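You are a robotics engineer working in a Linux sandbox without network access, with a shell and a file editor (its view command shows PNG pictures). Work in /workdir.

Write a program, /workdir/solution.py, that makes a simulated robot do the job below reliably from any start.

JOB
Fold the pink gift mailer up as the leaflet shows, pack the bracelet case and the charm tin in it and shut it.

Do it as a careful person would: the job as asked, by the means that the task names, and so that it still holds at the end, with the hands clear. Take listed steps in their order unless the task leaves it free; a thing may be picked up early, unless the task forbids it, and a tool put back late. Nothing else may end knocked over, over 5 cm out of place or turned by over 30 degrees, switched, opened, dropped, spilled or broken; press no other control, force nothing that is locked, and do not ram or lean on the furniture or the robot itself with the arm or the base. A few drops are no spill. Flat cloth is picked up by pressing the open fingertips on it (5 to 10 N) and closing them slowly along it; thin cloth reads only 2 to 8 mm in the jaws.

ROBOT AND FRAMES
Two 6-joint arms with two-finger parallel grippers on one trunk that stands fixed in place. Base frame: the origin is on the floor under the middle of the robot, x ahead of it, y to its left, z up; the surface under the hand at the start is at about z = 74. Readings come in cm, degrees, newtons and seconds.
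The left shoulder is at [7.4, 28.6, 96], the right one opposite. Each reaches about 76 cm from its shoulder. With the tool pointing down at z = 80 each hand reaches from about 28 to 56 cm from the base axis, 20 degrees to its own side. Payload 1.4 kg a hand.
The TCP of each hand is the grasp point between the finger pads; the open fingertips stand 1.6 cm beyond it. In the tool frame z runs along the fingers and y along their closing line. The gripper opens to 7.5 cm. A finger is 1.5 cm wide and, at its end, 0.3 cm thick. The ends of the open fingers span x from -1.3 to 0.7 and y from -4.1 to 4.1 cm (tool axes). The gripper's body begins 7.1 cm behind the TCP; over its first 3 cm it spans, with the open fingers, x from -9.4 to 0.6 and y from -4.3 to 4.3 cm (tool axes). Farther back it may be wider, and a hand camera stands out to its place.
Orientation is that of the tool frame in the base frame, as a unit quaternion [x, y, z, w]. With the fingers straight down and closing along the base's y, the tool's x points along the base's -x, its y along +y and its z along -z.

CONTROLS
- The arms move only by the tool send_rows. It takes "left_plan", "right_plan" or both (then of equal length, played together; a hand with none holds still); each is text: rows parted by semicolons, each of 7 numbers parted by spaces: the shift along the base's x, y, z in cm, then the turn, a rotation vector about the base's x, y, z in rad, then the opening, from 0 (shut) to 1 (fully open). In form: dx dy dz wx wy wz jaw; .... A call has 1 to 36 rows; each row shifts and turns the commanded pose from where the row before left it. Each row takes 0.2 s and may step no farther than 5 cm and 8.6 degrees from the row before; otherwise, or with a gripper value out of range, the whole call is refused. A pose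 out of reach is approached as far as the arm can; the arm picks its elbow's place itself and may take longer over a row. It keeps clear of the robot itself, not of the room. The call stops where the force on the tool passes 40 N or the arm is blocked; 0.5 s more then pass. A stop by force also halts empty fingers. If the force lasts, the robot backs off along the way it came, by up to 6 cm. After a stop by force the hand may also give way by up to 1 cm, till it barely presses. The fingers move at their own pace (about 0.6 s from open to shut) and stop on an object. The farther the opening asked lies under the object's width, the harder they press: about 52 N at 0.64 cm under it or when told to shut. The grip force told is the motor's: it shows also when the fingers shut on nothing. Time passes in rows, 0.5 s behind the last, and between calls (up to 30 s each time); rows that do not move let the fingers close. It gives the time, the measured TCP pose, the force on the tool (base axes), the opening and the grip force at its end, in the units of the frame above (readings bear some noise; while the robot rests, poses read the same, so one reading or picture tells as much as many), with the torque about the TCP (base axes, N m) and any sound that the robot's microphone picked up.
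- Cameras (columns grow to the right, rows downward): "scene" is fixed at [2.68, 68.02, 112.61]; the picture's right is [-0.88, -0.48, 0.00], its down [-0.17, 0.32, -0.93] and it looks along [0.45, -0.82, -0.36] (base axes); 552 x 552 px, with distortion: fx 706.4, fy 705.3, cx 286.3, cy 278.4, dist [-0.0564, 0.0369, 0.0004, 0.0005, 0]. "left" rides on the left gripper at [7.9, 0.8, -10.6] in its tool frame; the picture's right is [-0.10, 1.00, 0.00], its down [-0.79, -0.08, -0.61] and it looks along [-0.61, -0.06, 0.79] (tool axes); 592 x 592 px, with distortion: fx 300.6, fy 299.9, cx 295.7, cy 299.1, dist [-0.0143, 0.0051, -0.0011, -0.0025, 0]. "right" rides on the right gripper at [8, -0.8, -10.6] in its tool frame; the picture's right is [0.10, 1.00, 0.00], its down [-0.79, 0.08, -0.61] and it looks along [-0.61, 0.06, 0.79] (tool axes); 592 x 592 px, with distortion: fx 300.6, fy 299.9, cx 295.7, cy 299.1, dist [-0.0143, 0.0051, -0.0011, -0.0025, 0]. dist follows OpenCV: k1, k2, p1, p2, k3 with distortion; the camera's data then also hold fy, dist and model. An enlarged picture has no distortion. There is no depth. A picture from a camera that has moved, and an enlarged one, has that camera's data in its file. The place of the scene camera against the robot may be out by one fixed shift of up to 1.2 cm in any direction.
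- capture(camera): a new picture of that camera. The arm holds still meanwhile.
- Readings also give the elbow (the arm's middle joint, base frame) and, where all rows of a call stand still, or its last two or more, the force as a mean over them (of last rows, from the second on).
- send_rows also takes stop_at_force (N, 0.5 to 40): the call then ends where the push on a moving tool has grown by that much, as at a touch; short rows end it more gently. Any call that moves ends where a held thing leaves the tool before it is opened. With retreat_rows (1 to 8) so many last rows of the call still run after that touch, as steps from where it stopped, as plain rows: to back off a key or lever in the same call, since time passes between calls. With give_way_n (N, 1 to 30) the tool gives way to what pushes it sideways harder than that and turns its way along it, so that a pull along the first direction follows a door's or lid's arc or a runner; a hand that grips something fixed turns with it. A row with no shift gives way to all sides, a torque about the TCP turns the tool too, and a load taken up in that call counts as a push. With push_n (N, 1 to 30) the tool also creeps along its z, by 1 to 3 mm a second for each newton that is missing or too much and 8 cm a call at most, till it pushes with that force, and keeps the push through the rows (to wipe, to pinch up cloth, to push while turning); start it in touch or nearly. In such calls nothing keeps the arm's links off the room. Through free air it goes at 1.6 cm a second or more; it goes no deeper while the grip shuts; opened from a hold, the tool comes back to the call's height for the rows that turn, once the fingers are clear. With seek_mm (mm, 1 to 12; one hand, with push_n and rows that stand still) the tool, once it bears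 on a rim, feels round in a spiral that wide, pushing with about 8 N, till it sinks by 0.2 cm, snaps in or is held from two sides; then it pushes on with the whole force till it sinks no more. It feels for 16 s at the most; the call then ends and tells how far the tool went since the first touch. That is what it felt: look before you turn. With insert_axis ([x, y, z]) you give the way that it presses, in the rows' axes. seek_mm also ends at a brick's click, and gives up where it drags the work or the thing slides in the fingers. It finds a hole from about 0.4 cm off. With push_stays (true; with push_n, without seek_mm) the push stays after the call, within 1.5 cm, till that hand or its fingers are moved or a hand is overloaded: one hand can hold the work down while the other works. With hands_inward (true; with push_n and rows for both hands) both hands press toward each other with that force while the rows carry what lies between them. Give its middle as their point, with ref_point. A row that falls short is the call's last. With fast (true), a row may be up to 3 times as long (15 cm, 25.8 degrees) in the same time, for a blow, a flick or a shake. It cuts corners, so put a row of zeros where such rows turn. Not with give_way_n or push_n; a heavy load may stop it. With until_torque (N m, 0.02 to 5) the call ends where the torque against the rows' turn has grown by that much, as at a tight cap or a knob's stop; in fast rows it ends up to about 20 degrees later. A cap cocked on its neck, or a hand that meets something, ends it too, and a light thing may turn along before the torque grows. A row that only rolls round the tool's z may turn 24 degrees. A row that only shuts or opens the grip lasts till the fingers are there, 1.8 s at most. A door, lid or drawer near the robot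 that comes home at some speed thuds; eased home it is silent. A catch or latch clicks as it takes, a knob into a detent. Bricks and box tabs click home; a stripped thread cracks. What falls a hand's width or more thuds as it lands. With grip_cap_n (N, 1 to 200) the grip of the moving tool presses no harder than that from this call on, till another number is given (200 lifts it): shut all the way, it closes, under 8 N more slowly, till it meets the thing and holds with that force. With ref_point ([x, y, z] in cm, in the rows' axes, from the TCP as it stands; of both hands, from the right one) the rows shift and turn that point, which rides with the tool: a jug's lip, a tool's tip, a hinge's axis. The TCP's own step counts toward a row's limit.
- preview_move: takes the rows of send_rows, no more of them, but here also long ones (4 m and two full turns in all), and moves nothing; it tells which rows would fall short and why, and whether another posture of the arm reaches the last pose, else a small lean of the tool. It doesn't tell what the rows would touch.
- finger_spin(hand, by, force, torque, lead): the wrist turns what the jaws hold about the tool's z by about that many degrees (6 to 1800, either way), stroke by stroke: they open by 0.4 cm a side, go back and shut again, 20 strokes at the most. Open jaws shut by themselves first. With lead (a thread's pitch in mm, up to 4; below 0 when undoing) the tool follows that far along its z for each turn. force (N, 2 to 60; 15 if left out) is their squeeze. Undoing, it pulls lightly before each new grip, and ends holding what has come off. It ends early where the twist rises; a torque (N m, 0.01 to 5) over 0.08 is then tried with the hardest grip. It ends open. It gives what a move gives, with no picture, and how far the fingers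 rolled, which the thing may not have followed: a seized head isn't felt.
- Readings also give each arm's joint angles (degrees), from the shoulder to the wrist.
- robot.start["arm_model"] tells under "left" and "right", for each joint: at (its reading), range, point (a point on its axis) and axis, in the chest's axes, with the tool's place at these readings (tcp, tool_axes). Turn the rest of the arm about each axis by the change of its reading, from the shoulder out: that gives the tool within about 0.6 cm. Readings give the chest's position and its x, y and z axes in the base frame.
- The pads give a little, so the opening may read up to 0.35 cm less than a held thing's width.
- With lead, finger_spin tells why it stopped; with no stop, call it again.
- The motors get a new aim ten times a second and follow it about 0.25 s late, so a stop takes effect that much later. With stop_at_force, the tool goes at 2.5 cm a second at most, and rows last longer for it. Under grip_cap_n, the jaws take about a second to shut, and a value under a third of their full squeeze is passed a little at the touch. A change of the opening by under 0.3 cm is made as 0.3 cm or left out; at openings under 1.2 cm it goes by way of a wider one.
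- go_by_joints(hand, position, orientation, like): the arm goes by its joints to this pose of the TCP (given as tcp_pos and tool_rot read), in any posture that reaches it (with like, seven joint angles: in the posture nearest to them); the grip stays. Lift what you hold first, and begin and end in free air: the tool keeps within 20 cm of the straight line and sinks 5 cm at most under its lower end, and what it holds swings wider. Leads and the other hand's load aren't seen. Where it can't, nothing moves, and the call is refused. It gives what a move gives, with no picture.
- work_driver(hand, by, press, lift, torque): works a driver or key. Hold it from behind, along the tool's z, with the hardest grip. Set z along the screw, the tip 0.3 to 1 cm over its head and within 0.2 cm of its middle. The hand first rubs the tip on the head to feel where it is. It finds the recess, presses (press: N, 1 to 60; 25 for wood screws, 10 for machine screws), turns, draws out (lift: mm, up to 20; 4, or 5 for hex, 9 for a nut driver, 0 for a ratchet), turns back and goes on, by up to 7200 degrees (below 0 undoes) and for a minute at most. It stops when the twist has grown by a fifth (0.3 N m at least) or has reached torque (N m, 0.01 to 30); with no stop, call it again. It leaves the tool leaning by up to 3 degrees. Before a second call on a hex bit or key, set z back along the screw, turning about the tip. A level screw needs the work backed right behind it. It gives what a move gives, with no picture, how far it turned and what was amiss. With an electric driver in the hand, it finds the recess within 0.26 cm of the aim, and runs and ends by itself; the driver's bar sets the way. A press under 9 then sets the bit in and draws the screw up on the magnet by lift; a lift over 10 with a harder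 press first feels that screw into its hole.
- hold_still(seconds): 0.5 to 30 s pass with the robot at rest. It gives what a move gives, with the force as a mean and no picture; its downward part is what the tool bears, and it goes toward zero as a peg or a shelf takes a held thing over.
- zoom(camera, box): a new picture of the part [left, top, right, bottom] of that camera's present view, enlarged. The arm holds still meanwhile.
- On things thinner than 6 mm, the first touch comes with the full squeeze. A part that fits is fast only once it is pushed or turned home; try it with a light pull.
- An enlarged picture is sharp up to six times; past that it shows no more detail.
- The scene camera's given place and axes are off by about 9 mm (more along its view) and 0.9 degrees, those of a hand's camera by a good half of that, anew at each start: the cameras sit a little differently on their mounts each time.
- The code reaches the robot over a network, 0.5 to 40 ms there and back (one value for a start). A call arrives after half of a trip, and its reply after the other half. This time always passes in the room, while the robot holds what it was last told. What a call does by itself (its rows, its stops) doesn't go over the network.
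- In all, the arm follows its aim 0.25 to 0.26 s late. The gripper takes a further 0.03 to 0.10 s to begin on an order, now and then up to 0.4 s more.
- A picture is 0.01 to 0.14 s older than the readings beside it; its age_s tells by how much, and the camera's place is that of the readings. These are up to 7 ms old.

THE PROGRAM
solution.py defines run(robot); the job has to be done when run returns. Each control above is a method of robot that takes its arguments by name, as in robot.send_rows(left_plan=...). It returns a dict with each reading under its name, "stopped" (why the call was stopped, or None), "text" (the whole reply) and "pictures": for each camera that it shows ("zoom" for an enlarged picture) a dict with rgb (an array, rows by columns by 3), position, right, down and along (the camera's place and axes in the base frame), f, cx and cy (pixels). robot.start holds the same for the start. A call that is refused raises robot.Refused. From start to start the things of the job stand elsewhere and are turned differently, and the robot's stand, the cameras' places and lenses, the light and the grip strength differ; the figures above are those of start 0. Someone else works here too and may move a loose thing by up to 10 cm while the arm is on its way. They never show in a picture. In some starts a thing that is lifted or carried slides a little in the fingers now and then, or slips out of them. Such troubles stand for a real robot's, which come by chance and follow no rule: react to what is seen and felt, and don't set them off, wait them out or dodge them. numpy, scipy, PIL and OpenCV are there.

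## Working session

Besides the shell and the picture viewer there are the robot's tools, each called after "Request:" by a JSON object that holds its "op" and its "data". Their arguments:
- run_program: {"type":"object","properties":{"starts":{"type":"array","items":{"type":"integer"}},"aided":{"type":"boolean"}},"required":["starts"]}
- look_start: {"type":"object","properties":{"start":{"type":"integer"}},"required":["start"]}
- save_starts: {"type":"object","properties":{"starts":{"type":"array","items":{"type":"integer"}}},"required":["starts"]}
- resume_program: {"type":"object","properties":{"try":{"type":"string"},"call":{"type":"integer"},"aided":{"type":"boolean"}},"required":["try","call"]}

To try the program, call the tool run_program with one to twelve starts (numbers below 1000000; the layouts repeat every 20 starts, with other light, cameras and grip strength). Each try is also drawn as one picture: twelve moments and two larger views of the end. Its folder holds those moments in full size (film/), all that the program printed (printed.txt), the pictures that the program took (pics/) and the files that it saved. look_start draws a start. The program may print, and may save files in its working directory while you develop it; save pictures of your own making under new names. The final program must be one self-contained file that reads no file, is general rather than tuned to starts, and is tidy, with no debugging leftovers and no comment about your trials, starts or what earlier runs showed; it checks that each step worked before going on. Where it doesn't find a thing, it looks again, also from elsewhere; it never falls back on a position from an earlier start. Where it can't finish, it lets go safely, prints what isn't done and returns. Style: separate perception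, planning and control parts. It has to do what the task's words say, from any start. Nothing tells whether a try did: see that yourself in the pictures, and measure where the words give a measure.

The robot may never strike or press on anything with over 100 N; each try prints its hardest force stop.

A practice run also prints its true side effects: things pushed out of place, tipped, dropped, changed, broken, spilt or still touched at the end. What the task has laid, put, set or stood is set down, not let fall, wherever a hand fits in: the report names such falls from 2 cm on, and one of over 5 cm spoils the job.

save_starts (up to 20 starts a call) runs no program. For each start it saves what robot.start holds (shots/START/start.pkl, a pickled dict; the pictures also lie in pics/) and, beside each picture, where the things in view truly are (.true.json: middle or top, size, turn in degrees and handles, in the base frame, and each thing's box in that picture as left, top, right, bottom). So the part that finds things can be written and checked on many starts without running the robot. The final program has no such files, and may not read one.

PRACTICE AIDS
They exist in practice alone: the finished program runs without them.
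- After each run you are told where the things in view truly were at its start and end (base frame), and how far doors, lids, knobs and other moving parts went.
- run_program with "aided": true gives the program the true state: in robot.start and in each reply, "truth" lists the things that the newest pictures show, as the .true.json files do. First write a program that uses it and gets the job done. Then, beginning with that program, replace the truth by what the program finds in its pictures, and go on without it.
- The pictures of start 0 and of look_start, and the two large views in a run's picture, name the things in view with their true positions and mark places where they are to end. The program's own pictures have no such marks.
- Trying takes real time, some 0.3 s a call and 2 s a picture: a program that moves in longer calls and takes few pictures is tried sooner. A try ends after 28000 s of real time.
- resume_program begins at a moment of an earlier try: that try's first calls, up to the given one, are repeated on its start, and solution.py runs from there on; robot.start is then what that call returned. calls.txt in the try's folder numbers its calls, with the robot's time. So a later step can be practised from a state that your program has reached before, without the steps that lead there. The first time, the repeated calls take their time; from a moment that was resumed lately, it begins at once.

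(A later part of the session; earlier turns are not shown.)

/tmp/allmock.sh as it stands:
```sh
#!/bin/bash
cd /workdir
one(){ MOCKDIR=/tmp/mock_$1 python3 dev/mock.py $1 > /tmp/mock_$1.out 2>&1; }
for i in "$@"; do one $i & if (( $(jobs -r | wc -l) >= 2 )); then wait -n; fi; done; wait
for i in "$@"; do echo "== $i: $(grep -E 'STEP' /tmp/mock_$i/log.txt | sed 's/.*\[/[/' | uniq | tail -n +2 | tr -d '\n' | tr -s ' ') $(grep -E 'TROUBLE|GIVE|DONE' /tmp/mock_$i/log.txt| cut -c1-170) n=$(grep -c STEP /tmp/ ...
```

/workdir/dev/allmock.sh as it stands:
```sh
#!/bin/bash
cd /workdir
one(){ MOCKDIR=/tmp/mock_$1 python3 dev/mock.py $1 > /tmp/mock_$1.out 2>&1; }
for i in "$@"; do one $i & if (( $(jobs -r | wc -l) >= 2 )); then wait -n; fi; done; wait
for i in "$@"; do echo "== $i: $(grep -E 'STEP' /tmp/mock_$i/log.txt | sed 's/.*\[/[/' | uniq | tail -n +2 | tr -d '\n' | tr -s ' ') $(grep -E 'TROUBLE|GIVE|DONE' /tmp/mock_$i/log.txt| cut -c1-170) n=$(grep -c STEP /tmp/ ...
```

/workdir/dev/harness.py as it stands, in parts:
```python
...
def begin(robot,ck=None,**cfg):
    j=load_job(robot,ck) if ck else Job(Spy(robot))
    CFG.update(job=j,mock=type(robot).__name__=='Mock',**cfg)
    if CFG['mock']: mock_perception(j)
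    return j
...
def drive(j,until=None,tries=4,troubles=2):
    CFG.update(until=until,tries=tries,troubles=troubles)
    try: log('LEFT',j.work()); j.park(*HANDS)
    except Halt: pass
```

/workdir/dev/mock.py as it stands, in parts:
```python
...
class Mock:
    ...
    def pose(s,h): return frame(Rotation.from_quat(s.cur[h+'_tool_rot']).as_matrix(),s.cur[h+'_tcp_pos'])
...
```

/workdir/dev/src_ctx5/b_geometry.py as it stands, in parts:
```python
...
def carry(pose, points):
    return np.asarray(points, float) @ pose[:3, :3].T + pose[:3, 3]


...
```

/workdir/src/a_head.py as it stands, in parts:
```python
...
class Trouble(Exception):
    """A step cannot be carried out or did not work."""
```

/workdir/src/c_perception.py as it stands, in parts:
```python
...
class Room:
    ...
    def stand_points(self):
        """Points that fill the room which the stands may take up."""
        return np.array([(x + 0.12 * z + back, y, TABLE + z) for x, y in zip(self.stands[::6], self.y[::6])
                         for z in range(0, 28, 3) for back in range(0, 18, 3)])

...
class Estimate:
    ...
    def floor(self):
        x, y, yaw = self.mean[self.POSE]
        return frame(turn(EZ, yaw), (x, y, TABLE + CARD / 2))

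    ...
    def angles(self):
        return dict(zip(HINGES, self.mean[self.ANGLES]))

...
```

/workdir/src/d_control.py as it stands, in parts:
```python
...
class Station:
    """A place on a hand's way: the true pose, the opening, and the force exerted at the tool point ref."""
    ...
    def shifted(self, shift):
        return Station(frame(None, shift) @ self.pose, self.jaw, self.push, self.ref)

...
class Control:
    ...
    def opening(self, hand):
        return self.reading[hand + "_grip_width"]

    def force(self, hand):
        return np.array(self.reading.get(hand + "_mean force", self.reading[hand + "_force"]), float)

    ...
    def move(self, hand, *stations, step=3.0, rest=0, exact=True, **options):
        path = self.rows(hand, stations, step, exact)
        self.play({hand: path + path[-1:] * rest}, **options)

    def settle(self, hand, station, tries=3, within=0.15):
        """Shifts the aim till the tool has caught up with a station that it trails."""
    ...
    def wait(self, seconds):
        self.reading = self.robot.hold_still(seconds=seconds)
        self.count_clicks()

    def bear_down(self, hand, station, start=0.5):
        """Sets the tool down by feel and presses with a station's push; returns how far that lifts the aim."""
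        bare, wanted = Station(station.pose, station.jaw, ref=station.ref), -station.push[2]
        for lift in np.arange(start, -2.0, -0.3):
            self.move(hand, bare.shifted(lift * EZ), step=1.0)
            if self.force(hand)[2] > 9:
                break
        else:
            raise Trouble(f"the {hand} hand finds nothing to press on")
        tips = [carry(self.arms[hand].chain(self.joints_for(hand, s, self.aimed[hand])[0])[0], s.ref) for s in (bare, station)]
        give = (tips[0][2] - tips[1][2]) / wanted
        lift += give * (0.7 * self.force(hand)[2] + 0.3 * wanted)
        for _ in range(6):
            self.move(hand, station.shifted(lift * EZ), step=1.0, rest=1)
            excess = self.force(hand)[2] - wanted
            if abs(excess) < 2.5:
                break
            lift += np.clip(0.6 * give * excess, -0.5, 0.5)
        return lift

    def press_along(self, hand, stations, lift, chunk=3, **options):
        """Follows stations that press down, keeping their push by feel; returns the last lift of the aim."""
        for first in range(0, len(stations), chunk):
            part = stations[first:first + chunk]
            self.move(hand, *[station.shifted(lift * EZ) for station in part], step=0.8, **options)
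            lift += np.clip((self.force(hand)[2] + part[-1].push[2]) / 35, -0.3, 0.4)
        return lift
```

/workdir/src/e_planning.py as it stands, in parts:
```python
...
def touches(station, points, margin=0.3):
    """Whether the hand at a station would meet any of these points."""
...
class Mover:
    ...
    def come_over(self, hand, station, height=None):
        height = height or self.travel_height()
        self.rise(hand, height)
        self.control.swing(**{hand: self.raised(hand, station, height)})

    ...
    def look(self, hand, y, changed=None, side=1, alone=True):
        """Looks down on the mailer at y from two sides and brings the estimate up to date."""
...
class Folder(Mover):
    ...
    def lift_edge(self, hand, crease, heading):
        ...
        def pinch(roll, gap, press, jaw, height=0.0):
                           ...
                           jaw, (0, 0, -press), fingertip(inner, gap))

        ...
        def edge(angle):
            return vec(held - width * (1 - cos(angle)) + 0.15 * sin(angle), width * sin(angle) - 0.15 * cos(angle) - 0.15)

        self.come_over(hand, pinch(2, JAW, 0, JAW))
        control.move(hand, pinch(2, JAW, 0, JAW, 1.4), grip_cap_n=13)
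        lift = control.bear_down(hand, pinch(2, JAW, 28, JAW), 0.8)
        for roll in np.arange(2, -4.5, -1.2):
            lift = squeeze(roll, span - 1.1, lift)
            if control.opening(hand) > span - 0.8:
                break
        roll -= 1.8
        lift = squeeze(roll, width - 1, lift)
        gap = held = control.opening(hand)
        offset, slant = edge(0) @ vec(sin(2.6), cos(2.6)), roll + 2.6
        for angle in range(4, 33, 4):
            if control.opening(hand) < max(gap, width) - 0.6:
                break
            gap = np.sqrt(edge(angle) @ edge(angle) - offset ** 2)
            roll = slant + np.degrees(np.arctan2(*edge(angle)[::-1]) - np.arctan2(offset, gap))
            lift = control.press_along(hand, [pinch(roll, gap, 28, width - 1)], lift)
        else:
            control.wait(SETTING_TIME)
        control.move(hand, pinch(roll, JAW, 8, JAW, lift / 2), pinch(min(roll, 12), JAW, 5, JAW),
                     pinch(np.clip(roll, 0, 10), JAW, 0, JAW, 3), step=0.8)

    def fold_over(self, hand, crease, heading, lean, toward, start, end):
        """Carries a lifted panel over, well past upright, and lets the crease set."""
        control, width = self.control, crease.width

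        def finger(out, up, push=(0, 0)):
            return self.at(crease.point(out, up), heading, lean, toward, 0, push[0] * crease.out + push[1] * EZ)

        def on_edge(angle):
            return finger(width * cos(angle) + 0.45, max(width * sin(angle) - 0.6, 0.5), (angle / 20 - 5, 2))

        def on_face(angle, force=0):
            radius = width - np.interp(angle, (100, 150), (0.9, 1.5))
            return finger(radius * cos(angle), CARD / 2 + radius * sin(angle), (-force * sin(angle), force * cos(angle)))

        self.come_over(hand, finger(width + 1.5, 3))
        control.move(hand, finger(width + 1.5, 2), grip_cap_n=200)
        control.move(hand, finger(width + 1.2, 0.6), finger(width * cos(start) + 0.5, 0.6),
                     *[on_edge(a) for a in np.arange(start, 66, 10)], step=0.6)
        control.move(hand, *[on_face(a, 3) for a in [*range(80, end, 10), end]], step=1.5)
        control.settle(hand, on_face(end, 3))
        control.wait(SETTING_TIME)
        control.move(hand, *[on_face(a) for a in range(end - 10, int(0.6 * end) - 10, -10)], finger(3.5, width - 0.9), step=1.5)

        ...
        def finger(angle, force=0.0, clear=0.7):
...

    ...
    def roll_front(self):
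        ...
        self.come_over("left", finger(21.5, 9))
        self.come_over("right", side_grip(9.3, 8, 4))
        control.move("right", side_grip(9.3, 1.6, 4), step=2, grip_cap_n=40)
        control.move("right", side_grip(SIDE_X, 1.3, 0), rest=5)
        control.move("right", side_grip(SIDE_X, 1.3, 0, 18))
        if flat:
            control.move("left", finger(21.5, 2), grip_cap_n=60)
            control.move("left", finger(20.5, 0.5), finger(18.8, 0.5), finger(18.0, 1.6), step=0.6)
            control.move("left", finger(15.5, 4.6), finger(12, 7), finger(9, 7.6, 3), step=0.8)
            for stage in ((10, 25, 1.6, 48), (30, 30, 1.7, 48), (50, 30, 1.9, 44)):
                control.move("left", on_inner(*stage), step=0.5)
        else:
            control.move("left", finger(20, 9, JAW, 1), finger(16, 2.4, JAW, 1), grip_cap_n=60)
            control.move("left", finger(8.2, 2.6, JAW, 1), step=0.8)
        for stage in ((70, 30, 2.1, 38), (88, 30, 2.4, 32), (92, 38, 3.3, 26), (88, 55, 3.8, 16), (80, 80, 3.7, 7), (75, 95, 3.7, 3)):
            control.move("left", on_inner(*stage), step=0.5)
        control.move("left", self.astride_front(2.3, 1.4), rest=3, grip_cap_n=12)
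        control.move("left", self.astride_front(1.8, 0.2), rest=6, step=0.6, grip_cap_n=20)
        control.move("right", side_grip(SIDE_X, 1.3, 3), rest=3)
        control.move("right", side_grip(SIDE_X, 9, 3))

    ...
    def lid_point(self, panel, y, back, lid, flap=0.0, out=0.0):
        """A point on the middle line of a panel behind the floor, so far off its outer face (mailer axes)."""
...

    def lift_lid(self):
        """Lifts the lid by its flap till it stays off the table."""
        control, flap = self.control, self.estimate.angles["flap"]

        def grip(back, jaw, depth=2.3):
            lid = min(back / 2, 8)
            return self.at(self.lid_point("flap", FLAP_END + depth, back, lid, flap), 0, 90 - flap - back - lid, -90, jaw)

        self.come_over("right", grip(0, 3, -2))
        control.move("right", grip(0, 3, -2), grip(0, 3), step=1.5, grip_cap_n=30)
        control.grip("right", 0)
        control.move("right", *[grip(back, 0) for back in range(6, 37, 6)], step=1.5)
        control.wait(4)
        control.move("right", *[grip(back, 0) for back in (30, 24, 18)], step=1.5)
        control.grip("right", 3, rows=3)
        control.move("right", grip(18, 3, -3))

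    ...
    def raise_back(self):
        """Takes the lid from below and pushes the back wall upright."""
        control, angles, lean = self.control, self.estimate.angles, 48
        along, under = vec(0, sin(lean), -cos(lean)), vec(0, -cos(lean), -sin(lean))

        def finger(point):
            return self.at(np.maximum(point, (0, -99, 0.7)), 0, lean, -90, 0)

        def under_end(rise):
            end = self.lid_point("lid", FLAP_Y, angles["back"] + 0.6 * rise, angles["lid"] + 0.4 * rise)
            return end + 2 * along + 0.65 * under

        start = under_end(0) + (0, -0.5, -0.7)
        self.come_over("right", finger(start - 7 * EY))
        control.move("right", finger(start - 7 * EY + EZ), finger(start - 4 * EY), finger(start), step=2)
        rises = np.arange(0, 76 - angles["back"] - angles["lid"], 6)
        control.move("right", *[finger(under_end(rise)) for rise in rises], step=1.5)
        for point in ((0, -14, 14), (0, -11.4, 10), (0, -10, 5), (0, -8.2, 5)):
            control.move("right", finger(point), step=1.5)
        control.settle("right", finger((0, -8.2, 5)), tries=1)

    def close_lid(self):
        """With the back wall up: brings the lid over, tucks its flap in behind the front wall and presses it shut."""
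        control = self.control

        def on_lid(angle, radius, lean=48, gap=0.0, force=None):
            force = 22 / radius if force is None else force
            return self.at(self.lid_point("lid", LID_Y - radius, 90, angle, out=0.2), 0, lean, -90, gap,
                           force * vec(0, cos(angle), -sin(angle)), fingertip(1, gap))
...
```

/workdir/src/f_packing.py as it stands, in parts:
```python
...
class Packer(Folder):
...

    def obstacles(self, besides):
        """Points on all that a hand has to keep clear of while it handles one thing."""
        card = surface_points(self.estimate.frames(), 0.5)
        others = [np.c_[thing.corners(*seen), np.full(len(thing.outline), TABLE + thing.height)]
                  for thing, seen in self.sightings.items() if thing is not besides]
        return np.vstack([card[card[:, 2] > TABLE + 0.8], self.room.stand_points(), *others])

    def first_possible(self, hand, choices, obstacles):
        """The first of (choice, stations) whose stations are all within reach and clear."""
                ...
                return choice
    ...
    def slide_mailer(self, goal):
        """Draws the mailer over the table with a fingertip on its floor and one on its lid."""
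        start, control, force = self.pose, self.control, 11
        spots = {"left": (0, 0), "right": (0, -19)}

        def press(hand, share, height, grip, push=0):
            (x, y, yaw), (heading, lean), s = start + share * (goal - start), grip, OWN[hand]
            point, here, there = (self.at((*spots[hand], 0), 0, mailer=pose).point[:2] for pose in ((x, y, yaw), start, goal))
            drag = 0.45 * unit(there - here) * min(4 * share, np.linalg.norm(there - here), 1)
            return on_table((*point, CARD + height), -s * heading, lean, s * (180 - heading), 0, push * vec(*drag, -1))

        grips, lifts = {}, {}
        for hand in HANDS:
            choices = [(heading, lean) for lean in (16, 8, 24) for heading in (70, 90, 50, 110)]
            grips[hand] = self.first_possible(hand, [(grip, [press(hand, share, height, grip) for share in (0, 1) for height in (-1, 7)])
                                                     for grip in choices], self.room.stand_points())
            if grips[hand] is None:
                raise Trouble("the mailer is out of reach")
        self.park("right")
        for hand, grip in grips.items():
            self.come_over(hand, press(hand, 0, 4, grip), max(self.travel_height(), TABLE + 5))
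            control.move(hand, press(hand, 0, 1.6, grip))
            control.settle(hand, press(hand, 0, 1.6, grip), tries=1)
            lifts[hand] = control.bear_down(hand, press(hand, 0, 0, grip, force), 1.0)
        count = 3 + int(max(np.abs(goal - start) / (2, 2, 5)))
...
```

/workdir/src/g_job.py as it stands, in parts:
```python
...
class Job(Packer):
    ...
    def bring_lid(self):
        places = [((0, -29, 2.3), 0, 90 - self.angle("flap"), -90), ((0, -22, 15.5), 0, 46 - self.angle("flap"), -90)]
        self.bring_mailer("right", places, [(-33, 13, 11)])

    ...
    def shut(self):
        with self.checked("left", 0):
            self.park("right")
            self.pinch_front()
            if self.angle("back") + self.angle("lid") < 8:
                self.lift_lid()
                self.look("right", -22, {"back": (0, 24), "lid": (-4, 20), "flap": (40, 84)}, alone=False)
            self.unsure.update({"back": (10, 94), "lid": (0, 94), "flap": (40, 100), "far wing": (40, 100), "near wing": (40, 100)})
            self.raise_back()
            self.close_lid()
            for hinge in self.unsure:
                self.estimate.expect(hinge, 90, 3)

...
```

View /tmp/a.png

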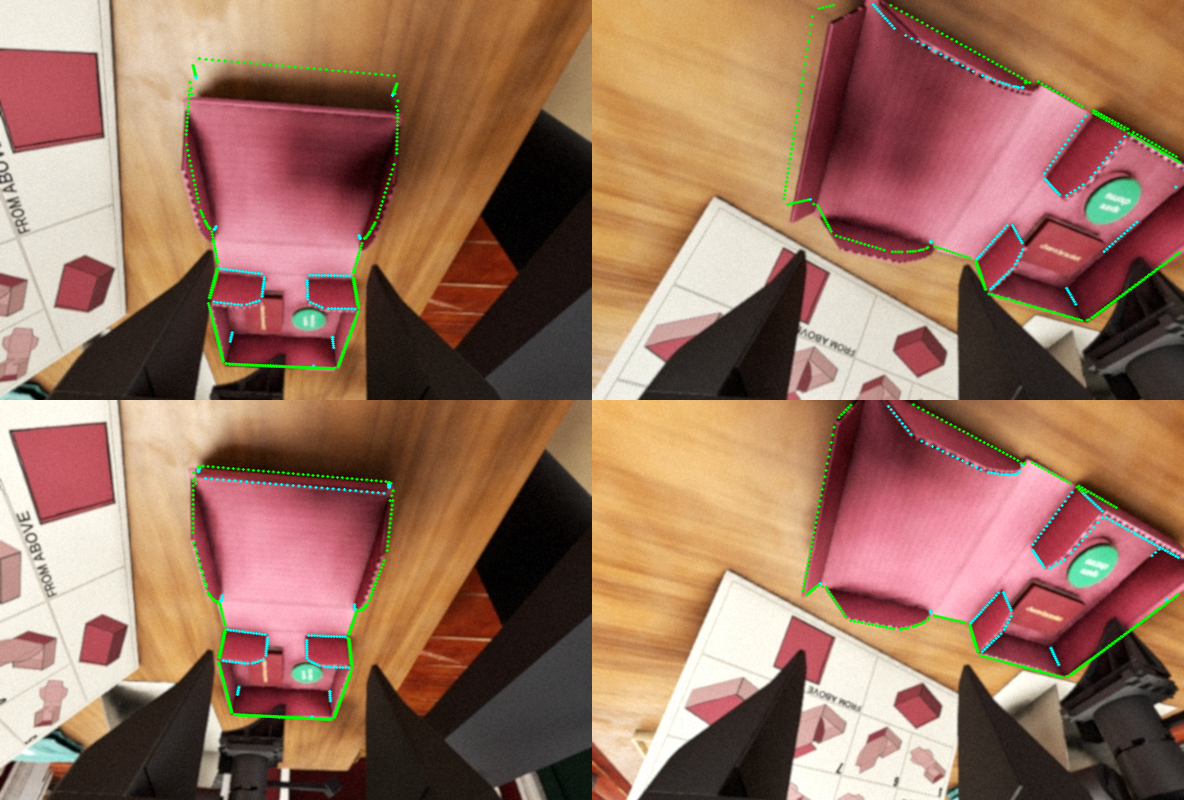

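```bash
cd /workdir; cp -r src dev/src_ctx8; python3 - <<'EOF'
import re
def sub(f,a,b):
    s=open(f).read(); assert s.count(a)==1,(f,a,s.count(a)); open(f,'w').write(s.replace(a,b))
D,E,F,G=['src/%s.py'%n for n in ('d_control','e_planning','f_packing','g_job')]
sub(D,'''    def bear_down(self, hand, station, start=0.5):
        """Sets the tool down by feel and presses with a station's push; returns how far that lifts the aim."""
        bare, wanted = Station(station.pose, station.jaw, ref=station.ref), -station.push[2]
        for lift in np.arange(start, -2.0, -0.3):
            self.move(hand, bare.shifted(lift * EZ), step=1.0)
            if self.force(hand)[2] > 9:
                break
        else:
            raise Trouble(f"the {hand} hand finds nothing to press on")
''','''    def feel_down(self, hand, station, start):
        """Lowers the tool, from so far over a station, till it touches; returns how far over it the aim then is."""
        for lift in np.arange(start, -2.0, -0.3):
            self.move(hand, station.shifted(lift * EZ), step=1.0)
            if self.force(hand)[2] > 9:
                return lift
        raise Trouble(f"the {hand} hand finds nothing to press on")

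    def bear_down(self, hand, station, start=0.5):
        """Sets the tool down by feel and presses with a station's push; returns how far that lifts the aim."""
        bare, wanted = Station(station.pose, station.jaw, ref=station.ref), -station.push[2]
        lift = self.feel_down(hand, bare, start)
''')
sub(E,'''            if control.opening(hand) > span - 0.8:''','''            if control.opening(hand) > span - 0.9:''')
sub(E,'''        for angle in range(4, 33, 4):
            if control.opening(hand) < max(gap, width) - 0.6:
                break
            gap = np.sqrt(edge(angle) @ edge(angle) - offset ** 2)
            roll = slant + np.degrees(np.arctan2(*edge(angle)[::-1]) - np.arctan2(offset, gap))
            lift = control.press_along(hand, [pinch(roll, gap, 28, width - 1)], lift)
        else:
            control.wait(SETTING_TIME)
''','''        for angles in np.arange(4, 37, 4).reshape(3, 3):
            if control.opening(hand) < max(gap, width) - 0.6:
                break
            stations = []
            for angle in angles:
                gap = np.sqrt(edge(angle) @ edge(angle) - offset ** 2)
                roll = slant + np.degrees(np.arctan2(*edge(angle)[::-1]) - np.arctan2(offset, gap))
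                stations.append(pinch(roll, gap, 28, width - 1))
            lift = control.press_along(hand, stations, lift)
        else:
            control.wait(SETTING_TIME / 2)
''')
sub(E,'''            return finger(width * cos(angle) + 0.45, max(width * sin(angle) - 0.6, 0.5), (angle / 20 - 5, 2))
''','''            return finger(width * cos(angle) + 0.45, low + max(width * sin(angle) - 1.2, 0), (angle / 20 - 5, 2))
''')
sub(E,'''        control.move(hand, finger(width + 1.2, 0.6), finger(width * cos(start) + 0.5, 0.6),
''','''        control.feel_down(hand, finger(width + 1.4, 0), 0.9)
        low = carry(control.pose(hand), TIP)[2] - TABLE + 0.3
        control.move(hand, finger(width + 1.4, low), finger(width * cos(start) + 0.5, low),
''')
sub(E,'''            control.move("left", finger(15.5, 4.6), finger(12, 7), finger(9, 7.6, 3), step=0.8)
            for stage in ((10, 25, 1.6, 48), (30, 30, 1.7, 48), (50, 30, 1.9, 44)):
''','''            control.move("left", finger(15.4, 5.4), finger(12, 8.4), finger(8.6, 9.6, 3), step=0.8)
            for stage in ((12, 18, 3.2, 48), (28, 26, 3.2, 46), (40, 36, 3.1, 42)):
''')
sub(E,'''((70, 30, 2.1, 38), (88, 30, 2.4, 32), (92, 38, 3.3, 26), (88, 55, 3.8, 16), (80, 80, 3.7, 7), (75, 95, 3.7, 3))''',
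 '''((48, 44, 2.8, 38), (54, 56, 2.9, 32), (62, 68, 3.4, 26), (68, 78, 3.8, 16), (70, 92, 3.7, 7), (70, 102, 3.7, 3))''')
sub(E,'''        def grip(back, jaw, depth=2.3):
            lid = min(back / 2, 8)
            return self.at(self.lid_point("flap", FLAP_END + depth, back, lid, flap), 0, 90 - flap - back - lid, -90, jaw)
''','''        def grip(back, jaw, depth=2.3):
            lid = min(back / 2, 8)
            lean = max(90 - flap - back - lid, -16)
            return self.at(self.lid_point("flap", FLAP_END + depth, back, lid, 90 - lean - back - lid), 0, lean, -90, jaw)
''')
sub(E,'''range(6, 37, 6)], step=1.5)
        control.wait(4)
        control.move("right", *[grip(back, 0) for back in (30, 24, 18)], step=1.5)''','''range(6, 43, 6)], step=1.5, exact=False)
        control.wait(4)
        control.move("right", *[grip(back, 0) for back in (36, 30, 24, 18)], step=1.5, exact=False)''')
sub(E,'''np.maximum(point, (0, -99, 0.7))''','''np.maximum(point, (0, -99, 1.3))''')
sub(E,'''        start = under_end(0) + (0, -0.5, -0.7)
        self.come_over("right", finger(start - 7 * EY))
        control.move("right", finger(start - 7 * EY + EZ), finger(start - 4 * EY), finger(start), step=2)
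        rises = np.arange(0, 76 - angles["back"] - angles["lid"], 6)
        control.move("right", *[finger(under_end(rise)) for rise in rises], step=1.5)
        for point in ((0, -14, 14), (0, -11.4, 10), (0, -10, 5), (0, -8.2, 5)):
''','''        rises = np.arange(0, 76 - angles["back"] - angles["lid"], 6)
        if len(rises):
            start = under_end(0) + (0, -0.5, -0.7)
            self.come_over("right", finger(start - 7 * EY))
            control.move("right", finger(start - 7 * EY + 2 * EZ), step=2)
            control.move("right", finger(start - 4 * EY), step=0.8)
            control.settle("right", finger(start - 4 * EY), tries=1, within=0.3)
            control.move("right", control.station["right"].shifted(4 * self.estimate.floor[:3, 1]), step=1)
            control.move("right", *[finger(under_end(rise)) for rise in rises], finger((0, -14, 14)), step=1.5)
        else:
            self.come_over("right", finger((0, -17, 12)), TABLE + 14)
        for point in ((0, -11.4, 10), (0, -10, 5), (0, -8.2, 5)):
''')
sub(G,'''            if self.angle("back") + self.angle("lid") < 8:
                self.lift_lid()
                self.look("right", -22, {"back": (0, 24), "lid": (-4, 20), "flap": (40, 84)}, alone=False)
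''','''            if self.lid_lies():
                self.lift_lid()
                self.look("right", -17, {"back": (0, 28), "lid": (-4, 20), "flap": (40, 84)}, alone=False)
            if self.lid_lies():
                raise Trouble("the lid did not stay up")
''')
sub(E,'''    def lift_lid(self):''','''    def lid_lies(self):
        """Whether the lid's end is too near the table for a finger to pass under it."""
        return self.lid_point("lid", FLAP_Y, self.angle("back"), self.angle("lid"))[2] < 2.1

    def lift_lid(self):''')
sub(G,'''((0, -22, 15.5), 0, 46 - self.angle("flap"), -90)]''','''((0, -21, 16.5), 0, -16, -90)]''')
sub(F,'''        start, control, force = self.pose, self.control, 11
        spots = {"left": (0, 0), "right": (0, -19)}

        def press(hand, share, height, grip, push=0):
            (x, y, yaw), (heading, lean), s = start + share * (goal - start), grip, OWN[hand]
            point, here, there = (self.at((*spots[hand], 0), 0, mailer=pose).point[:2] for pose in ((x, y, yaw), start, goal))
''','''        start, control, force = self.pose, self.control, 12
        corners = {"left": ((6.8, 5.8), (-6.8, 5.8), (5, 3.5), (-5, 3.5), (0, 0)),
                   "right": ((-6.5, -25.8), (6.5, -25.8), (-4, -24), (4, -24), (0, -19))}

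        def press(hand, share, height, grip, push=0):
            (spot, heading, lean), s = grip, OWN[hand]
            point, here, there = (self.at((*spot, 0), 0, mailer=start + part * (goal - start)).point[:2] for part in (share, 0, 1))
''')
sub(F,'''        grips, lifts = {}, {}
        for hand in HANDS:
            choices = [(heading, lean) for lean in (16, 8, 24) for heading in (70, 90, 50, 110)]
            grips[hand] = self.first_possible(hand, [(grip, [press(hand, share, height, grip) for share in (0, 1) for height in (-1, 7)])
                                                     for grip in choices], self.room.stand_points())
''','''        grips, lifts, walls = {}, {}, self.obstacles()
        for hand in HANDS:
            choices = [(spot, heading, lean) for spot in corners[hand] for lean in (16, 8, 24) for heading in (70, 90, 50, 110)]
            grips[hand] = self.first_possible(hand, (
                (grip, [press(hand, share, height, grip) for share in (0, 1) for height in (-1, 7)])
                for grip in choices if not touches(press(hand, 0, 0, grip), walls, margin=1.0)), self.room.stand_points())
''')
sub(F,'''    def obstacles(self, besides):''','''    def obstacles(self, besides=None):''')
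sub(F,'''"""Draws the mailer over the table with a fingertip on its floor and one on its lid."""''','''"""Draws the mailer over the table with a fingertip near a corner of its floor and one near a corner of its lid."""''')
EOF
cat > solution.py <<'EOF'
import sys,re; sys.path.insert(0,'/workdir/dev')
from harness import *
def run(robot):
    drive(begin(robot))
EOF
time bash dev/allmock.sh 0 1 2 3 4 12 13 14 17 19
```

```text
== 0: [ 41.2 -7.4 -25. ][38.5 6. 0. ] TROUBLE #162 the left hand finds nothing to press on checked:151 > fold_side:81 > fold_over:302 > feel_down:227
TROUBLE #214 the left hand finds nothing to press on checked:151 > fold_side:81 > fold_over:302 > feel_down:227
TROUBLE #420 the right hand finds nothing to press on checked:151 > fold_wing:127 > fold_over:302 > feel_down:227 n=11
== 1: [43.4 15.3 29. ][40.5 10. 0. ] TROUBLE #162 the left hand finds nothing to press on checked:151 > fold_side:81 > fold_over:302 > feel_down:227
TROUBLE #214 the left hand finds nothing to press on checked:151 > fold_side:81 > fold_over:302 > feel_down:227
TROUBLE #420 the right hand finds nothing to press on checked:151 > fold_wing:127 > fold_over:302 > feel_down:227 n=11
== 2: [33.1 -1. 25. ][34. 6. 0.][39.5 6. 0. ][37.5 6. 0. ] TROUBLE #160 the left hand finds nothing to press on checked:151 > fold_side:81 > fold_over:302 > feel_down:227
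TROUBLE #236 the left hand finds nothing to press on checked:151 > fold_side:81 > fold_over:302 > feel_down:227
TROUBLE #490 the right hand finds nothing to press on checked:151 > fold_wing:127 > fold_over:302 > feel_down:227 n=11
== 3: [31.2 3.2 10. ][33. 6. 0.][39.5 6. 0. ][36.5 6. 0. ] TROUBLE #142 the left hand finds nothing to press on checked:151 > fold_side:81 > fold_over:302 > feel_down:227
TROUBLE #219 the left hand finds nothing to press on checked:151 > fold_side:81 > fold_over:302 > feel_down:227
TROUBLE #471 the right hand finds nothing to press on checked:151 > fold_wing:127 > fold_over:302 > feel_down:227 n=11
== 4: [45.8 0.4 -3. ][38.5 6. 0. ] TROUBLE #158 the left hand finds nothing to press on checked:151 > fold_side:81 > fold_over:302 > feel_down:227
TROUBLE #210 the left hand finds nothing to press on checked:151 > fold_side:81 > fold_over:302 > feel_down:227
TROUBLE #416 the right hand finds nothing to press on checked:151 > fold_wing:127 > fold_over:302 > feel_down:227 n=11
== 12: [ 45.3 4.5 -20. ][38.5 6. 0. ] TROUBLE #144 the left hand finds nothing to press on checked:151 > fold_side:81 > fold_over:302 > feel_down:227
TROUBLE #196 the left hand finds nothing to press on checked:151 > fold_side:81 > fold_over:302 > feel_down:227
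TROUBLE #402 the right hand finds nothing to press on checked:151 > fold_wing:127 > fold_over:302 > feel_down:227 n=11
== 13: [36.3 -1.9 10. ][31.5 6. 0. ][39.5 6. 0. ][35.5 6. 0. ][37. 6. 0.] TROUBLE #159 the left hand finds nothing to press on checked:151 > fold_side:81 > fold_over:302 > feel_down:227
TROUBLE #237 the left hand finds nothing to press on checked:151 > fold_side:81 > fold_over:302 > feel_down:227
TROUBLE #513 the right hand finds nothing to press on checked:151 > fold_wing:127 > fold_over:302 > feel_down:227 n=11
== 14: [38.2 3.9 -3. ] TROUBLE #118 the left hand finds nothing to press on checked:151 > fold_side:81 > fold_over:302 > feel_down:227
TROUBLE #170 the left hand finds nothing to press on checked:151 > fold_side:81 > fold_over:302 > feel_down:227
TROUBLE #375 the right hand finds nothing to press on checked:151 > fold_wing:127 > fold_over:302 > feel_down:227 n=11
== 17: [ 33.8 0.1 -29. ][38. 6. 0.][39.5 6. 0. ] TROUBLE #161 the left hand finds nothing to press on checked:151 > fold_side:81 > fold_over:302 > feel_down:227
TROUBLE #235 the left hand finds nothing to press on checked:151 > fold_side:81 > fold_over:302 > feel_down:227
TROUBLE #441 the right hand finds nothing to press on checked:151 > fold_wing:127 > fold_over:302 > feel_down:227 n=11
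== 19: [47.6 19.2 14. ][40.5 10. 0. ] TROUBLE #161 the left hand finds nothing to press on checked:151 > fold_side:81 > fold_over:302 > feel_down:227
TROUBLE #213 the left hand finds nothing to press on checked:151 > fold_side:81 > fold_over:302 > feel_down:227
TROUBLE #419 the right hand finds nothing to press on checked:151 > fold_wing:127 > fold_over:302 > feel_down:227 n=11
real	1m9.643s
user	1m44.556s
sys	0m2.180s
```

```bash
cd /workdir; cat dev/mock.py
```

```text
"""Dry run of solution.py on a purely kinematic robot (blank pictures): catches crashes and reach faults."""
import sys,os,pickle,json,runpy
sys.path.insert(0,'/workdir/dev')
from harness import *
from clear import *
CONTROL=[None]
_play=Control.play
def play(self,*a,**k): CONTROL[0]=self; return _play(self,*a,**k)
Control.play=play
class Mock:
    class Refused(Exception): pass
    def __init__(s,i,ck=None):
        s.start=pickle.load(open(f'/workdir/shots/{i}/start.pkl','rb')); T={}
        for c in ['scene','left','right']:
            for t in json.load(open(f'/workdir/shots/{i}/pics/000_{c}.true.json'))['things']: T[t['name']]=t
        s.start['truth']=list(T.values()); s.cur={k:v for k,v in s.start.items() if k!='pictures'}
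        s.arms={h:Arm(s.start['arm_model'][h],np.array(s.start['chest position'])) for h in HANDS}
        s.mount={h:invert(s.pose(h))@Picture(s.start['pictures'][h],h,0,0,0).pose for h in HANDS}
        if ck:
            s.start['truth']=[]
            o=pickle.load(open(ck,'rb'))['obj']; c=getattr(o,'control',o); s.cur={k:v for k,v in c.reading.items() if k not in('pictures','truth')}
        s.cur['text']=''; s.cur['stopped']=None; s.P={h:s.pose(h) for h in HANDS}
    def pose(s,h): return frame(Rotation.from_quat(s.cur[h+'_tool_rot']).as_matrix(),s.cur[h+'_tcp_pos'])
    def send_rows(s,left_plan=None,right_plan=None,**kw):
        s.cur=dict(s.cur); s.k=getattr(s,'k',0)+1
        R={h:np.array([[float(v) for v in r.split()] for r in pl.split(';')]) for h,pl in (('left',left_plan),('right',right_plan)) if pl}
        q={h:np.array(s.cur[h+'_joint angles'])[JOINTS] for h in HANDS}; n=len(next(iter(R.values()))); assert n<=36; G=[]
        for k in range(n):
            for h in R:
                r=R[h][k]; assert np.linalg.norm(r[:3])<=5 and np.degrees(np.linalg.norm(r[3:6]))<=8.6 and 0<=r[6]<=1,r
                s.P[h]=frame(cv2.Rodrigues(r[3:6])[0]@s.P[h][:3,:3],s.P[h][:3,3]+r[:3]); q[h],_=s.arms[h].solve(s.P[h],q[h],0)
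            C={h:s.arms[h].chain(q[h]) for h in HANDS}
            G.append((hand_gap(C['left'],C['right']),min(body_gap(C[h]) for h in R),min(np.vstack(hull(C[h][0],0)[1:])[:,2].min() for h in R)-TABLE))
        G=np.min(G,0)
        if (G<(4.0,2.0,0.7)).any():
            fr=[f for f in traceback.extract_stack() if 'planning' in f.filename or 'solution' in f.filename]
            print('CLOSE call',s.k,list(R),'hands %.1f body %.1f table %.1f'%tuple(G),' > '.join('%s:%d'%(f.name,f.lineno) for f in fr))
        for h in R:
            s.cur[h+'_tcp_pos']=s.P[h][:3,3].tolist(); s.cur[h+'_tool_rot']=Rotation.from_matrix(s.P[h][:3,:3]).as_quat().tolist()
            s.cur[h+'_joint angles']=np.insert(q[h],2,0).tolist(); s.cur[h+'_grip_width']=R[h][-1,6]*7.5
            s.cur.pop(h+'_mean force',None); st=CONTROL[0].station[h]; s.cur[h+'_force']=list(-st.push+(0,0,10*(not st.push.any() and any(f.name=='bear_down' for f in traceback.extract_stack()))))
            if any(f.name=='lift_edge' for f in traceback.extract_stack()): s.cur[h+'_grip_width']=max(6.5,s.cur[h+'_grip_width'])
        s.cur['t']+=0.2*n+0.5
        return s.cur
    def hold_still(s,seconds): return s.cur
    def go_by_joints(s,hand,**k): s.P[hand]=s.pose(hand); return s.cur
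    def capture(s,camera):
        p=dict(s.start['pictures'][camera]); p['rgb']=p['rgb']*0+100
        if camera!='scene':
            T=s.P[camera]@s.mount[camera]; p.update(position=T[:3,3],right=T[:3,0],down=T[:3,1],along=T[:3,2])
        return dict(text='',stopped=None,pictures={camera:p,'zoom':p})
    def zoom(s,camera,box): return s.capture(camera)
if __name__=='__main__':
    sys.argv[2:]=[os.path.abspath(a) for a in sys.argv[2:]]; D=os.environ.get('MOCKDIR','/tmp/mock'); os.makedirs(D,exist_ok=True); os.chdir(D)
    START=int(sys.argv[1]); runpy.run_path(os.environ.get('SOL','/workdir/solution.py'))['run'](Mock(int(sys.argv[1]),sys.argv[2] if len(sys.argv)>2 else None)); print('mock ok')
```

```bash
cd /workdir; sed -i "s/f.name=='bear_down'/f.name=='feel_down'/" dev/mock.py; time bash dev/allmock.sh 0 1 2 3 4 12 13 14 17 19
```

```text
== 0: [ 41.2 -7.4 -25. ][38.5 6. 0. ] DONE #598 t=850 n=16
== 1: [43.4 15.3 29. ][40.5 10. 0. ][41. 6. 0.] DONE #640 t=904 n=16
== 2: [33.1 -1. 25. ][34. 6. 0.][39.5 6. 0. ][37.5 6. 0. ][35.5 6. 0. ][39.5 6. 0. ] DONE #694 t=972 n=16
== 3: [31.2 3.2 10. ][33. 6. 0.][39.5 6. 0. ][36.5 6. 0. ][34.5 6. 0. ][39.5 6. 0. ] DONE #675 t=960 n=16
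== 4: [45.8 0.4 -3. ][38.5 6. 0. ] DONE #609 t=861 n=17
== 12: [ 45.3 4.5 -20. ][38.5 6. 0. ] DONE #595 t=850 n=17
== 13: [36.3 -1.9 10. ][31.5 6. 0. ][39.5 6. 0. ][35.5 6. 0. ][37. 6. 0.][33.5 6. 0. ][39.5 6. 0. ][37.5 6. 0. ] DONE #743 t=1054 n=16
== 14: [38.2 3.9 -3. ][39.5 6. 0. ] DONE #578 t=827 n=16
== 17: [ 33.8 0.1 -29. ][38. 6. 0.][39.5 6. 0. ] DONE #619 t=877 n=16
== 19: [47.6 19.2 14. ][40.5 10. 0. ][41. 6. 0.] DONE #639 t=902 n=16
real	1m14.706s
user	2m8.679s
sys	0m1.285s
```

```bash
cd /workdir; cat > solution.py <<'EOF'
import sys,re; sys.path.insert(0,'/workdir/dev')
from harness import *
def run(robot):
    drive(begin(robot,override=False),tries=5,troubles=4)
EOF
```

```text
(no output)
```

Request:
{"op": "run_program", "data": {"starts": [1,13], "aided": true}}

```text
start 1: the program ran to its end; ended at 623 s after 405 calls; force stops 0; side effects: gift mailer is still touched; picture: runs/059_start1/film.png
truly, at the start (base frame, cm): pink gift mailer middle [43.4, 15.3, 74.1], turned -151.0 degrees; bracelet case middle [40.1, -24.5, 74.9], turned -21.0 degrees; pink gift mailer inside top [43.5, 15.1, 74.3], turned -151.0 degrees; charm tin middle [55.4, 52.8, 74.8], turned -21.0 degrees; pink gift mailer inner wall middle [35.2, 30.0, 74.1], turned to -0.0 degrees (shut 90.0, open 0.0); pink gift mailer right lid wing middle [44.5, -8.0, 74.1], turned to 0.0 degrees (shut 90.0, open 0.0); pink gift mailer wall top middle [36.7, 27.2, 74.1], turned to -0.0 degrees (shut 90.0, open 0.0); pink gift mailer front wall middle [38.3, 24.5, 74.1], turned to -0.0 degrees (shut 90.0, open 0.0); pink gift mailer right front ear middle [28.4, 18.6, 74.1], turned to -0.0 degrees (shut 90.0, open 0.0)
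truly, at the end (base frame, cm): pink gift mailer middle [39.9, 5.8, 74.1], turned -179.0 degrees; bracelet case middle [35.7, -39.1, 74.9], turned -21.0 degrees; pink gift mailer inside top [39.9, 5.6, 74.3], turned -179.0 degrees; charm tin middle [55.4, 52.8, 74.8], turned -21.0 degrees; pink gift mailer back wall middle [40.0, -4.8, 74.1], turned to 0.2 degrees (shut 90.0, open 0.0); pink gift mailer right front ear middle [28.4, 15.9, 74.8], turned to 0.1 degrees (shut 90.0, open 0.0); pink gift mailer right side middle [28.5, 5.6, 74.8], turned to 14.0 degrees (shut 90.0, open 0.0); pink gift mailer left back ear middle [49.2, -4.4, 76.9], turned to -0.6 degrees (shut 90.0, open 0.0); pink gift mailer left side middle [49.0, 5.8, 77.0], turned to 80.9 degrees (shut 90.0, open 0.0); pink gift mailer right back ear middle [28.6, -4.6, 74.9], turned to 0.8 degrees (shut 90.0, open 0.0); pink gift mailer lid middle [40.1, -14.8, 74.2], turned to -0.2 degrees (shut 90.0, open 0.0); pink gift mailer front wall middle [39.8, 16.3, 74.2], turned to 0.1 degrees (shut 90.0, open 0.0); pink gift mailer wall top middle [39.8, 19.5, 74.2], turned to 0.4 degrees (shut 90.0, open 0.0); pink gift mailer left lid wing middle [50.5, -15.0, 74.2], turned to 0.2 degrees (shut 90.0, open 0.0); pink gift mailer right lid wing middle [29.8, -15.2, 74.2], turned to 0.2 degrees (shut 90.0, open 0.0); pink gift mailer inner wall middle [39.8, 22.5, 74.8], turned to 12.0 degrees (shut 90.0, open 0.0)
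truly, parts that move: pink gift mailer inner wall turns from 90 (shut) to 0 (open) degrees: -0 at the start, -0.5 to 31.7 on the way, 12 at the end; pink gift mailer right lid wing turns from 90 (shut) to 0 (open) degrees: 0 at the start, 0 to 0.3 on the way, 0.2 at the end; pink gift mailer wall top turns from 90 (shut) to 0 (open) degrees: -0 at the start, -0 to 12 on the way, 0.4 at the end; pink gift mailer front wall turns from 90 (shut) to 0 (open) degrees: -0 at the start, -0.2 to 0.2 on the way, 0.1 at the end; pink gift mailer right front ear turns from 90 (shut) to 0 (open) degrees: -0 at the start, -0 to 0.1 on the way, 0.1 at the end; pink gift mailer left front ear turns from 90 (shut) to 0 (open) degrees: -0 at the start, -7.2 to 0.1 on the way, -0.6 at the end; pink gift mailer right side turns from 90 (shut) to 0 (open) degrees: -0 at the start, -0.2 to 24 on the way, 14 at the end; pink gift mailer left side turns from 90 (shut) to 0 (open) degrees: -0 at the start, -0 to 138.2 on the way, 80.9 at the end
Could not lay out the blank: the right hand finds nothing to press on.
Could not find the mailer again: the left hand cannot reach its place.
Backing off: the left hand finds nothing to press on.
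Backing off: the left hand finds nothing to press on.
Backing off: the left hand finds nothing to press on.

start 13: the program ran to its end; ended at 1574 s after 915 calls; force stops 0; side effects: party fold leaflet was pushed out of place; picture: runs/059_start13/film.png
truly, at the start (base frame, cm): pink gift mailer middle [36.3, -1.9, 74.1], turned -170.0 degrees; bracelet case middle [45.0, -59.0, 74.9], turned -133.0 degrees; pink gift mailer inside top [36.3, -2.1, 74.3], turned -170.0 degrees; charm tin middle [22.8, 24.7, 74.8], turned 17.0 degrees; pink gift mailer right front ear middle [23.2, 6.1, 74.1], turned to -0.0 degrees (shut 90.0, open 0.0); pink gift mailer front wall middle [34.4, 8.5, 74.1], turned to -0.0 degrees (shut 90.0, open 0.0); pink gift mailer right side middle [25.0, -3.9, 74.1], turned to -0.0 degrees (shut 90.0, open 0.0); pink gift mailer wall top middle [33.9, 11.6, 74.1], turned to -0.0 degrees (shut 90.0, open 0.0); pink gift mailer inner wall middle [33.3, 14.7, 74.1], turned to -0.0 degrees (shut 90.0, open 0.0); pink gift mailer right back ear middle [26.8, -14.0, 74.1], turned to 0.0 degrees (shut 90.0, open 0.0); pink gift mailer left front ear middle [45.8, 10.3, 74.1], turned to -0.0 degrees (shut 90.0, open 0.0); pink gift mailer back wall middle [38.2, -12.3, 74.1], turned to -0.0 degrees (shut 90.0, open 0.0); pink gift mailer left side middle [47.6, 0.2, 74.1], turned to -0.0 degrees (shut 90.0, open 0.0); pink gift mailer left back ear middle [49.5, -9.9, 74.1], turned to 0.0 degrees (shut 90.0, open 0.0); pink gift mailer lid flap middle [41.7, -31.5, 74.1], turned to 0.0 degrees (shut 90.0, open 0.0); pink gift mailer right lid wing middle [29.8, -24.3, 74.1], turned to 0.0 degrees (shut 90.0, open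 0.0)
truly, at the end (base frame, cm): pink gift mailer middle [38.6, 7.3, 74.1], turned 179.0 degrees; bracelet case middle [41.6, 7.4, 75.2], turned -92.0 degrees; pink gift mailer inside top [38.6, 7.1, 74.3], turned 179.0 degrees; charm tin middle [22.8, 32.3, 74.8], turned 17.0 degrees; pink gift mailer wall top middle [38.8, 14.7, 79.8], turned to 92.2 degrees (shut 90.0, open 0.0); pink gift mailer front wall middle [38.8, 15.0, 77.0], turned to 89.5 degrees (shut 90.0, open 0.0); pink gift mailer inner wall middle [38.8, 14.3, 77.0], turned to 87.0 degrees (shut 90.0, open 0.0); pink gift mailer lid flap middle [37.9, -21.6, 76.2], turned to 59.6 degrees (shut 90.0, open 0.0); pink gift mailer right side middle [30.0, 7.5, 77.0], turned to 89.5 degrees (shut 90.0, open 0.0); pink gift mailer left front ear middle [44.6, 14.5, 77.0], turned to 89.6 degrees (shut 90.0, open 0.0); pink gift mailer right lid wing middle [30.2, -13.3, 76.3], turned to 96.8 degrees (shut 90.0, open 0.0); pink gift mailer lid middle [38.1, -13.2, 74.2], turned to -0.0 degrees (shut 90.0, open 0.0); pink gift mailer right back ear middle [32.7, 0.2, 77.0], turned to 91.1 degrees (shut 90.0, open 0.0); pink gift mailer left lid wing middle [46.3, -13.8, 76.3], turned to 90.5 degrees (shut 90.0, open 0.0); pink gift mailer left side middle [47.3, 7.1, 77.0], turned to 89.5 degrees (shut 90.0, open 0.0); pink gift mailer left back ear middle [44.2, -0.1, 77.0], turned to 90.6 degrees (shut 90.0, open 0.0)
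truly, parts that move: pink gift mailer right front ear turns from 90 (shut) to 0 (open) degrees: -0 at the start, -16.7 to 163.7 on the way, 89.6 at the end; pink gift mailer front wall turns from 90 (shut) to 0 (open) degrees: -0 at the start, -0.1 to 90.5 on the way, 89.5 at the end; pink gift mailer right side turns from 90 (shut) to 0 (open) degrees: -0 at the start, -0 to 142.3 on the way, 89.5 at the end; pink gift mailer wall top turns from 90 (shut) to 0 (open) degrees: -0 at the start, -0 to 94 on the way, 92.2 at the end; pink gift mailer inner wall turns from 90 (shut) to 0 (open) degrees: -0 at the start, -0.9 to 121 on the way, 87 at the end; pink gift mailer right back ear turns from 90 (shut) to 0 (open) degrees: 0 at the start, -16.6 to 163.3 on the way, 91.1 at the end; pink gift mailer left front ear turns from 90 (shut) to 0 (open) degrees: -0 at the start, -9 to 154.6 on the way, 89.6 at the end; pink gift mailer back wall turns from 90 (shut) to 0 (open) degrees: -0 at the start, -2.2 to 0.6 on the way, 0 at the end
Backing off: a move was cut short: left hand out of reach, approached as far as the arm can.
Backing off: a move was cut short: stopped in row 3 (left hand): the arm was blocked (forearm on something outside); the commanded pose is now the measured one.
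Could not pack the charm tin: a move was cut short: left hand out of reach, approached as far as the arm can.
Could not find the mailer again: the left hand cannot reach its place.
Could not pack the charm tin: a move was cut short: left hand out of reach, approached as far as the arm can.
```

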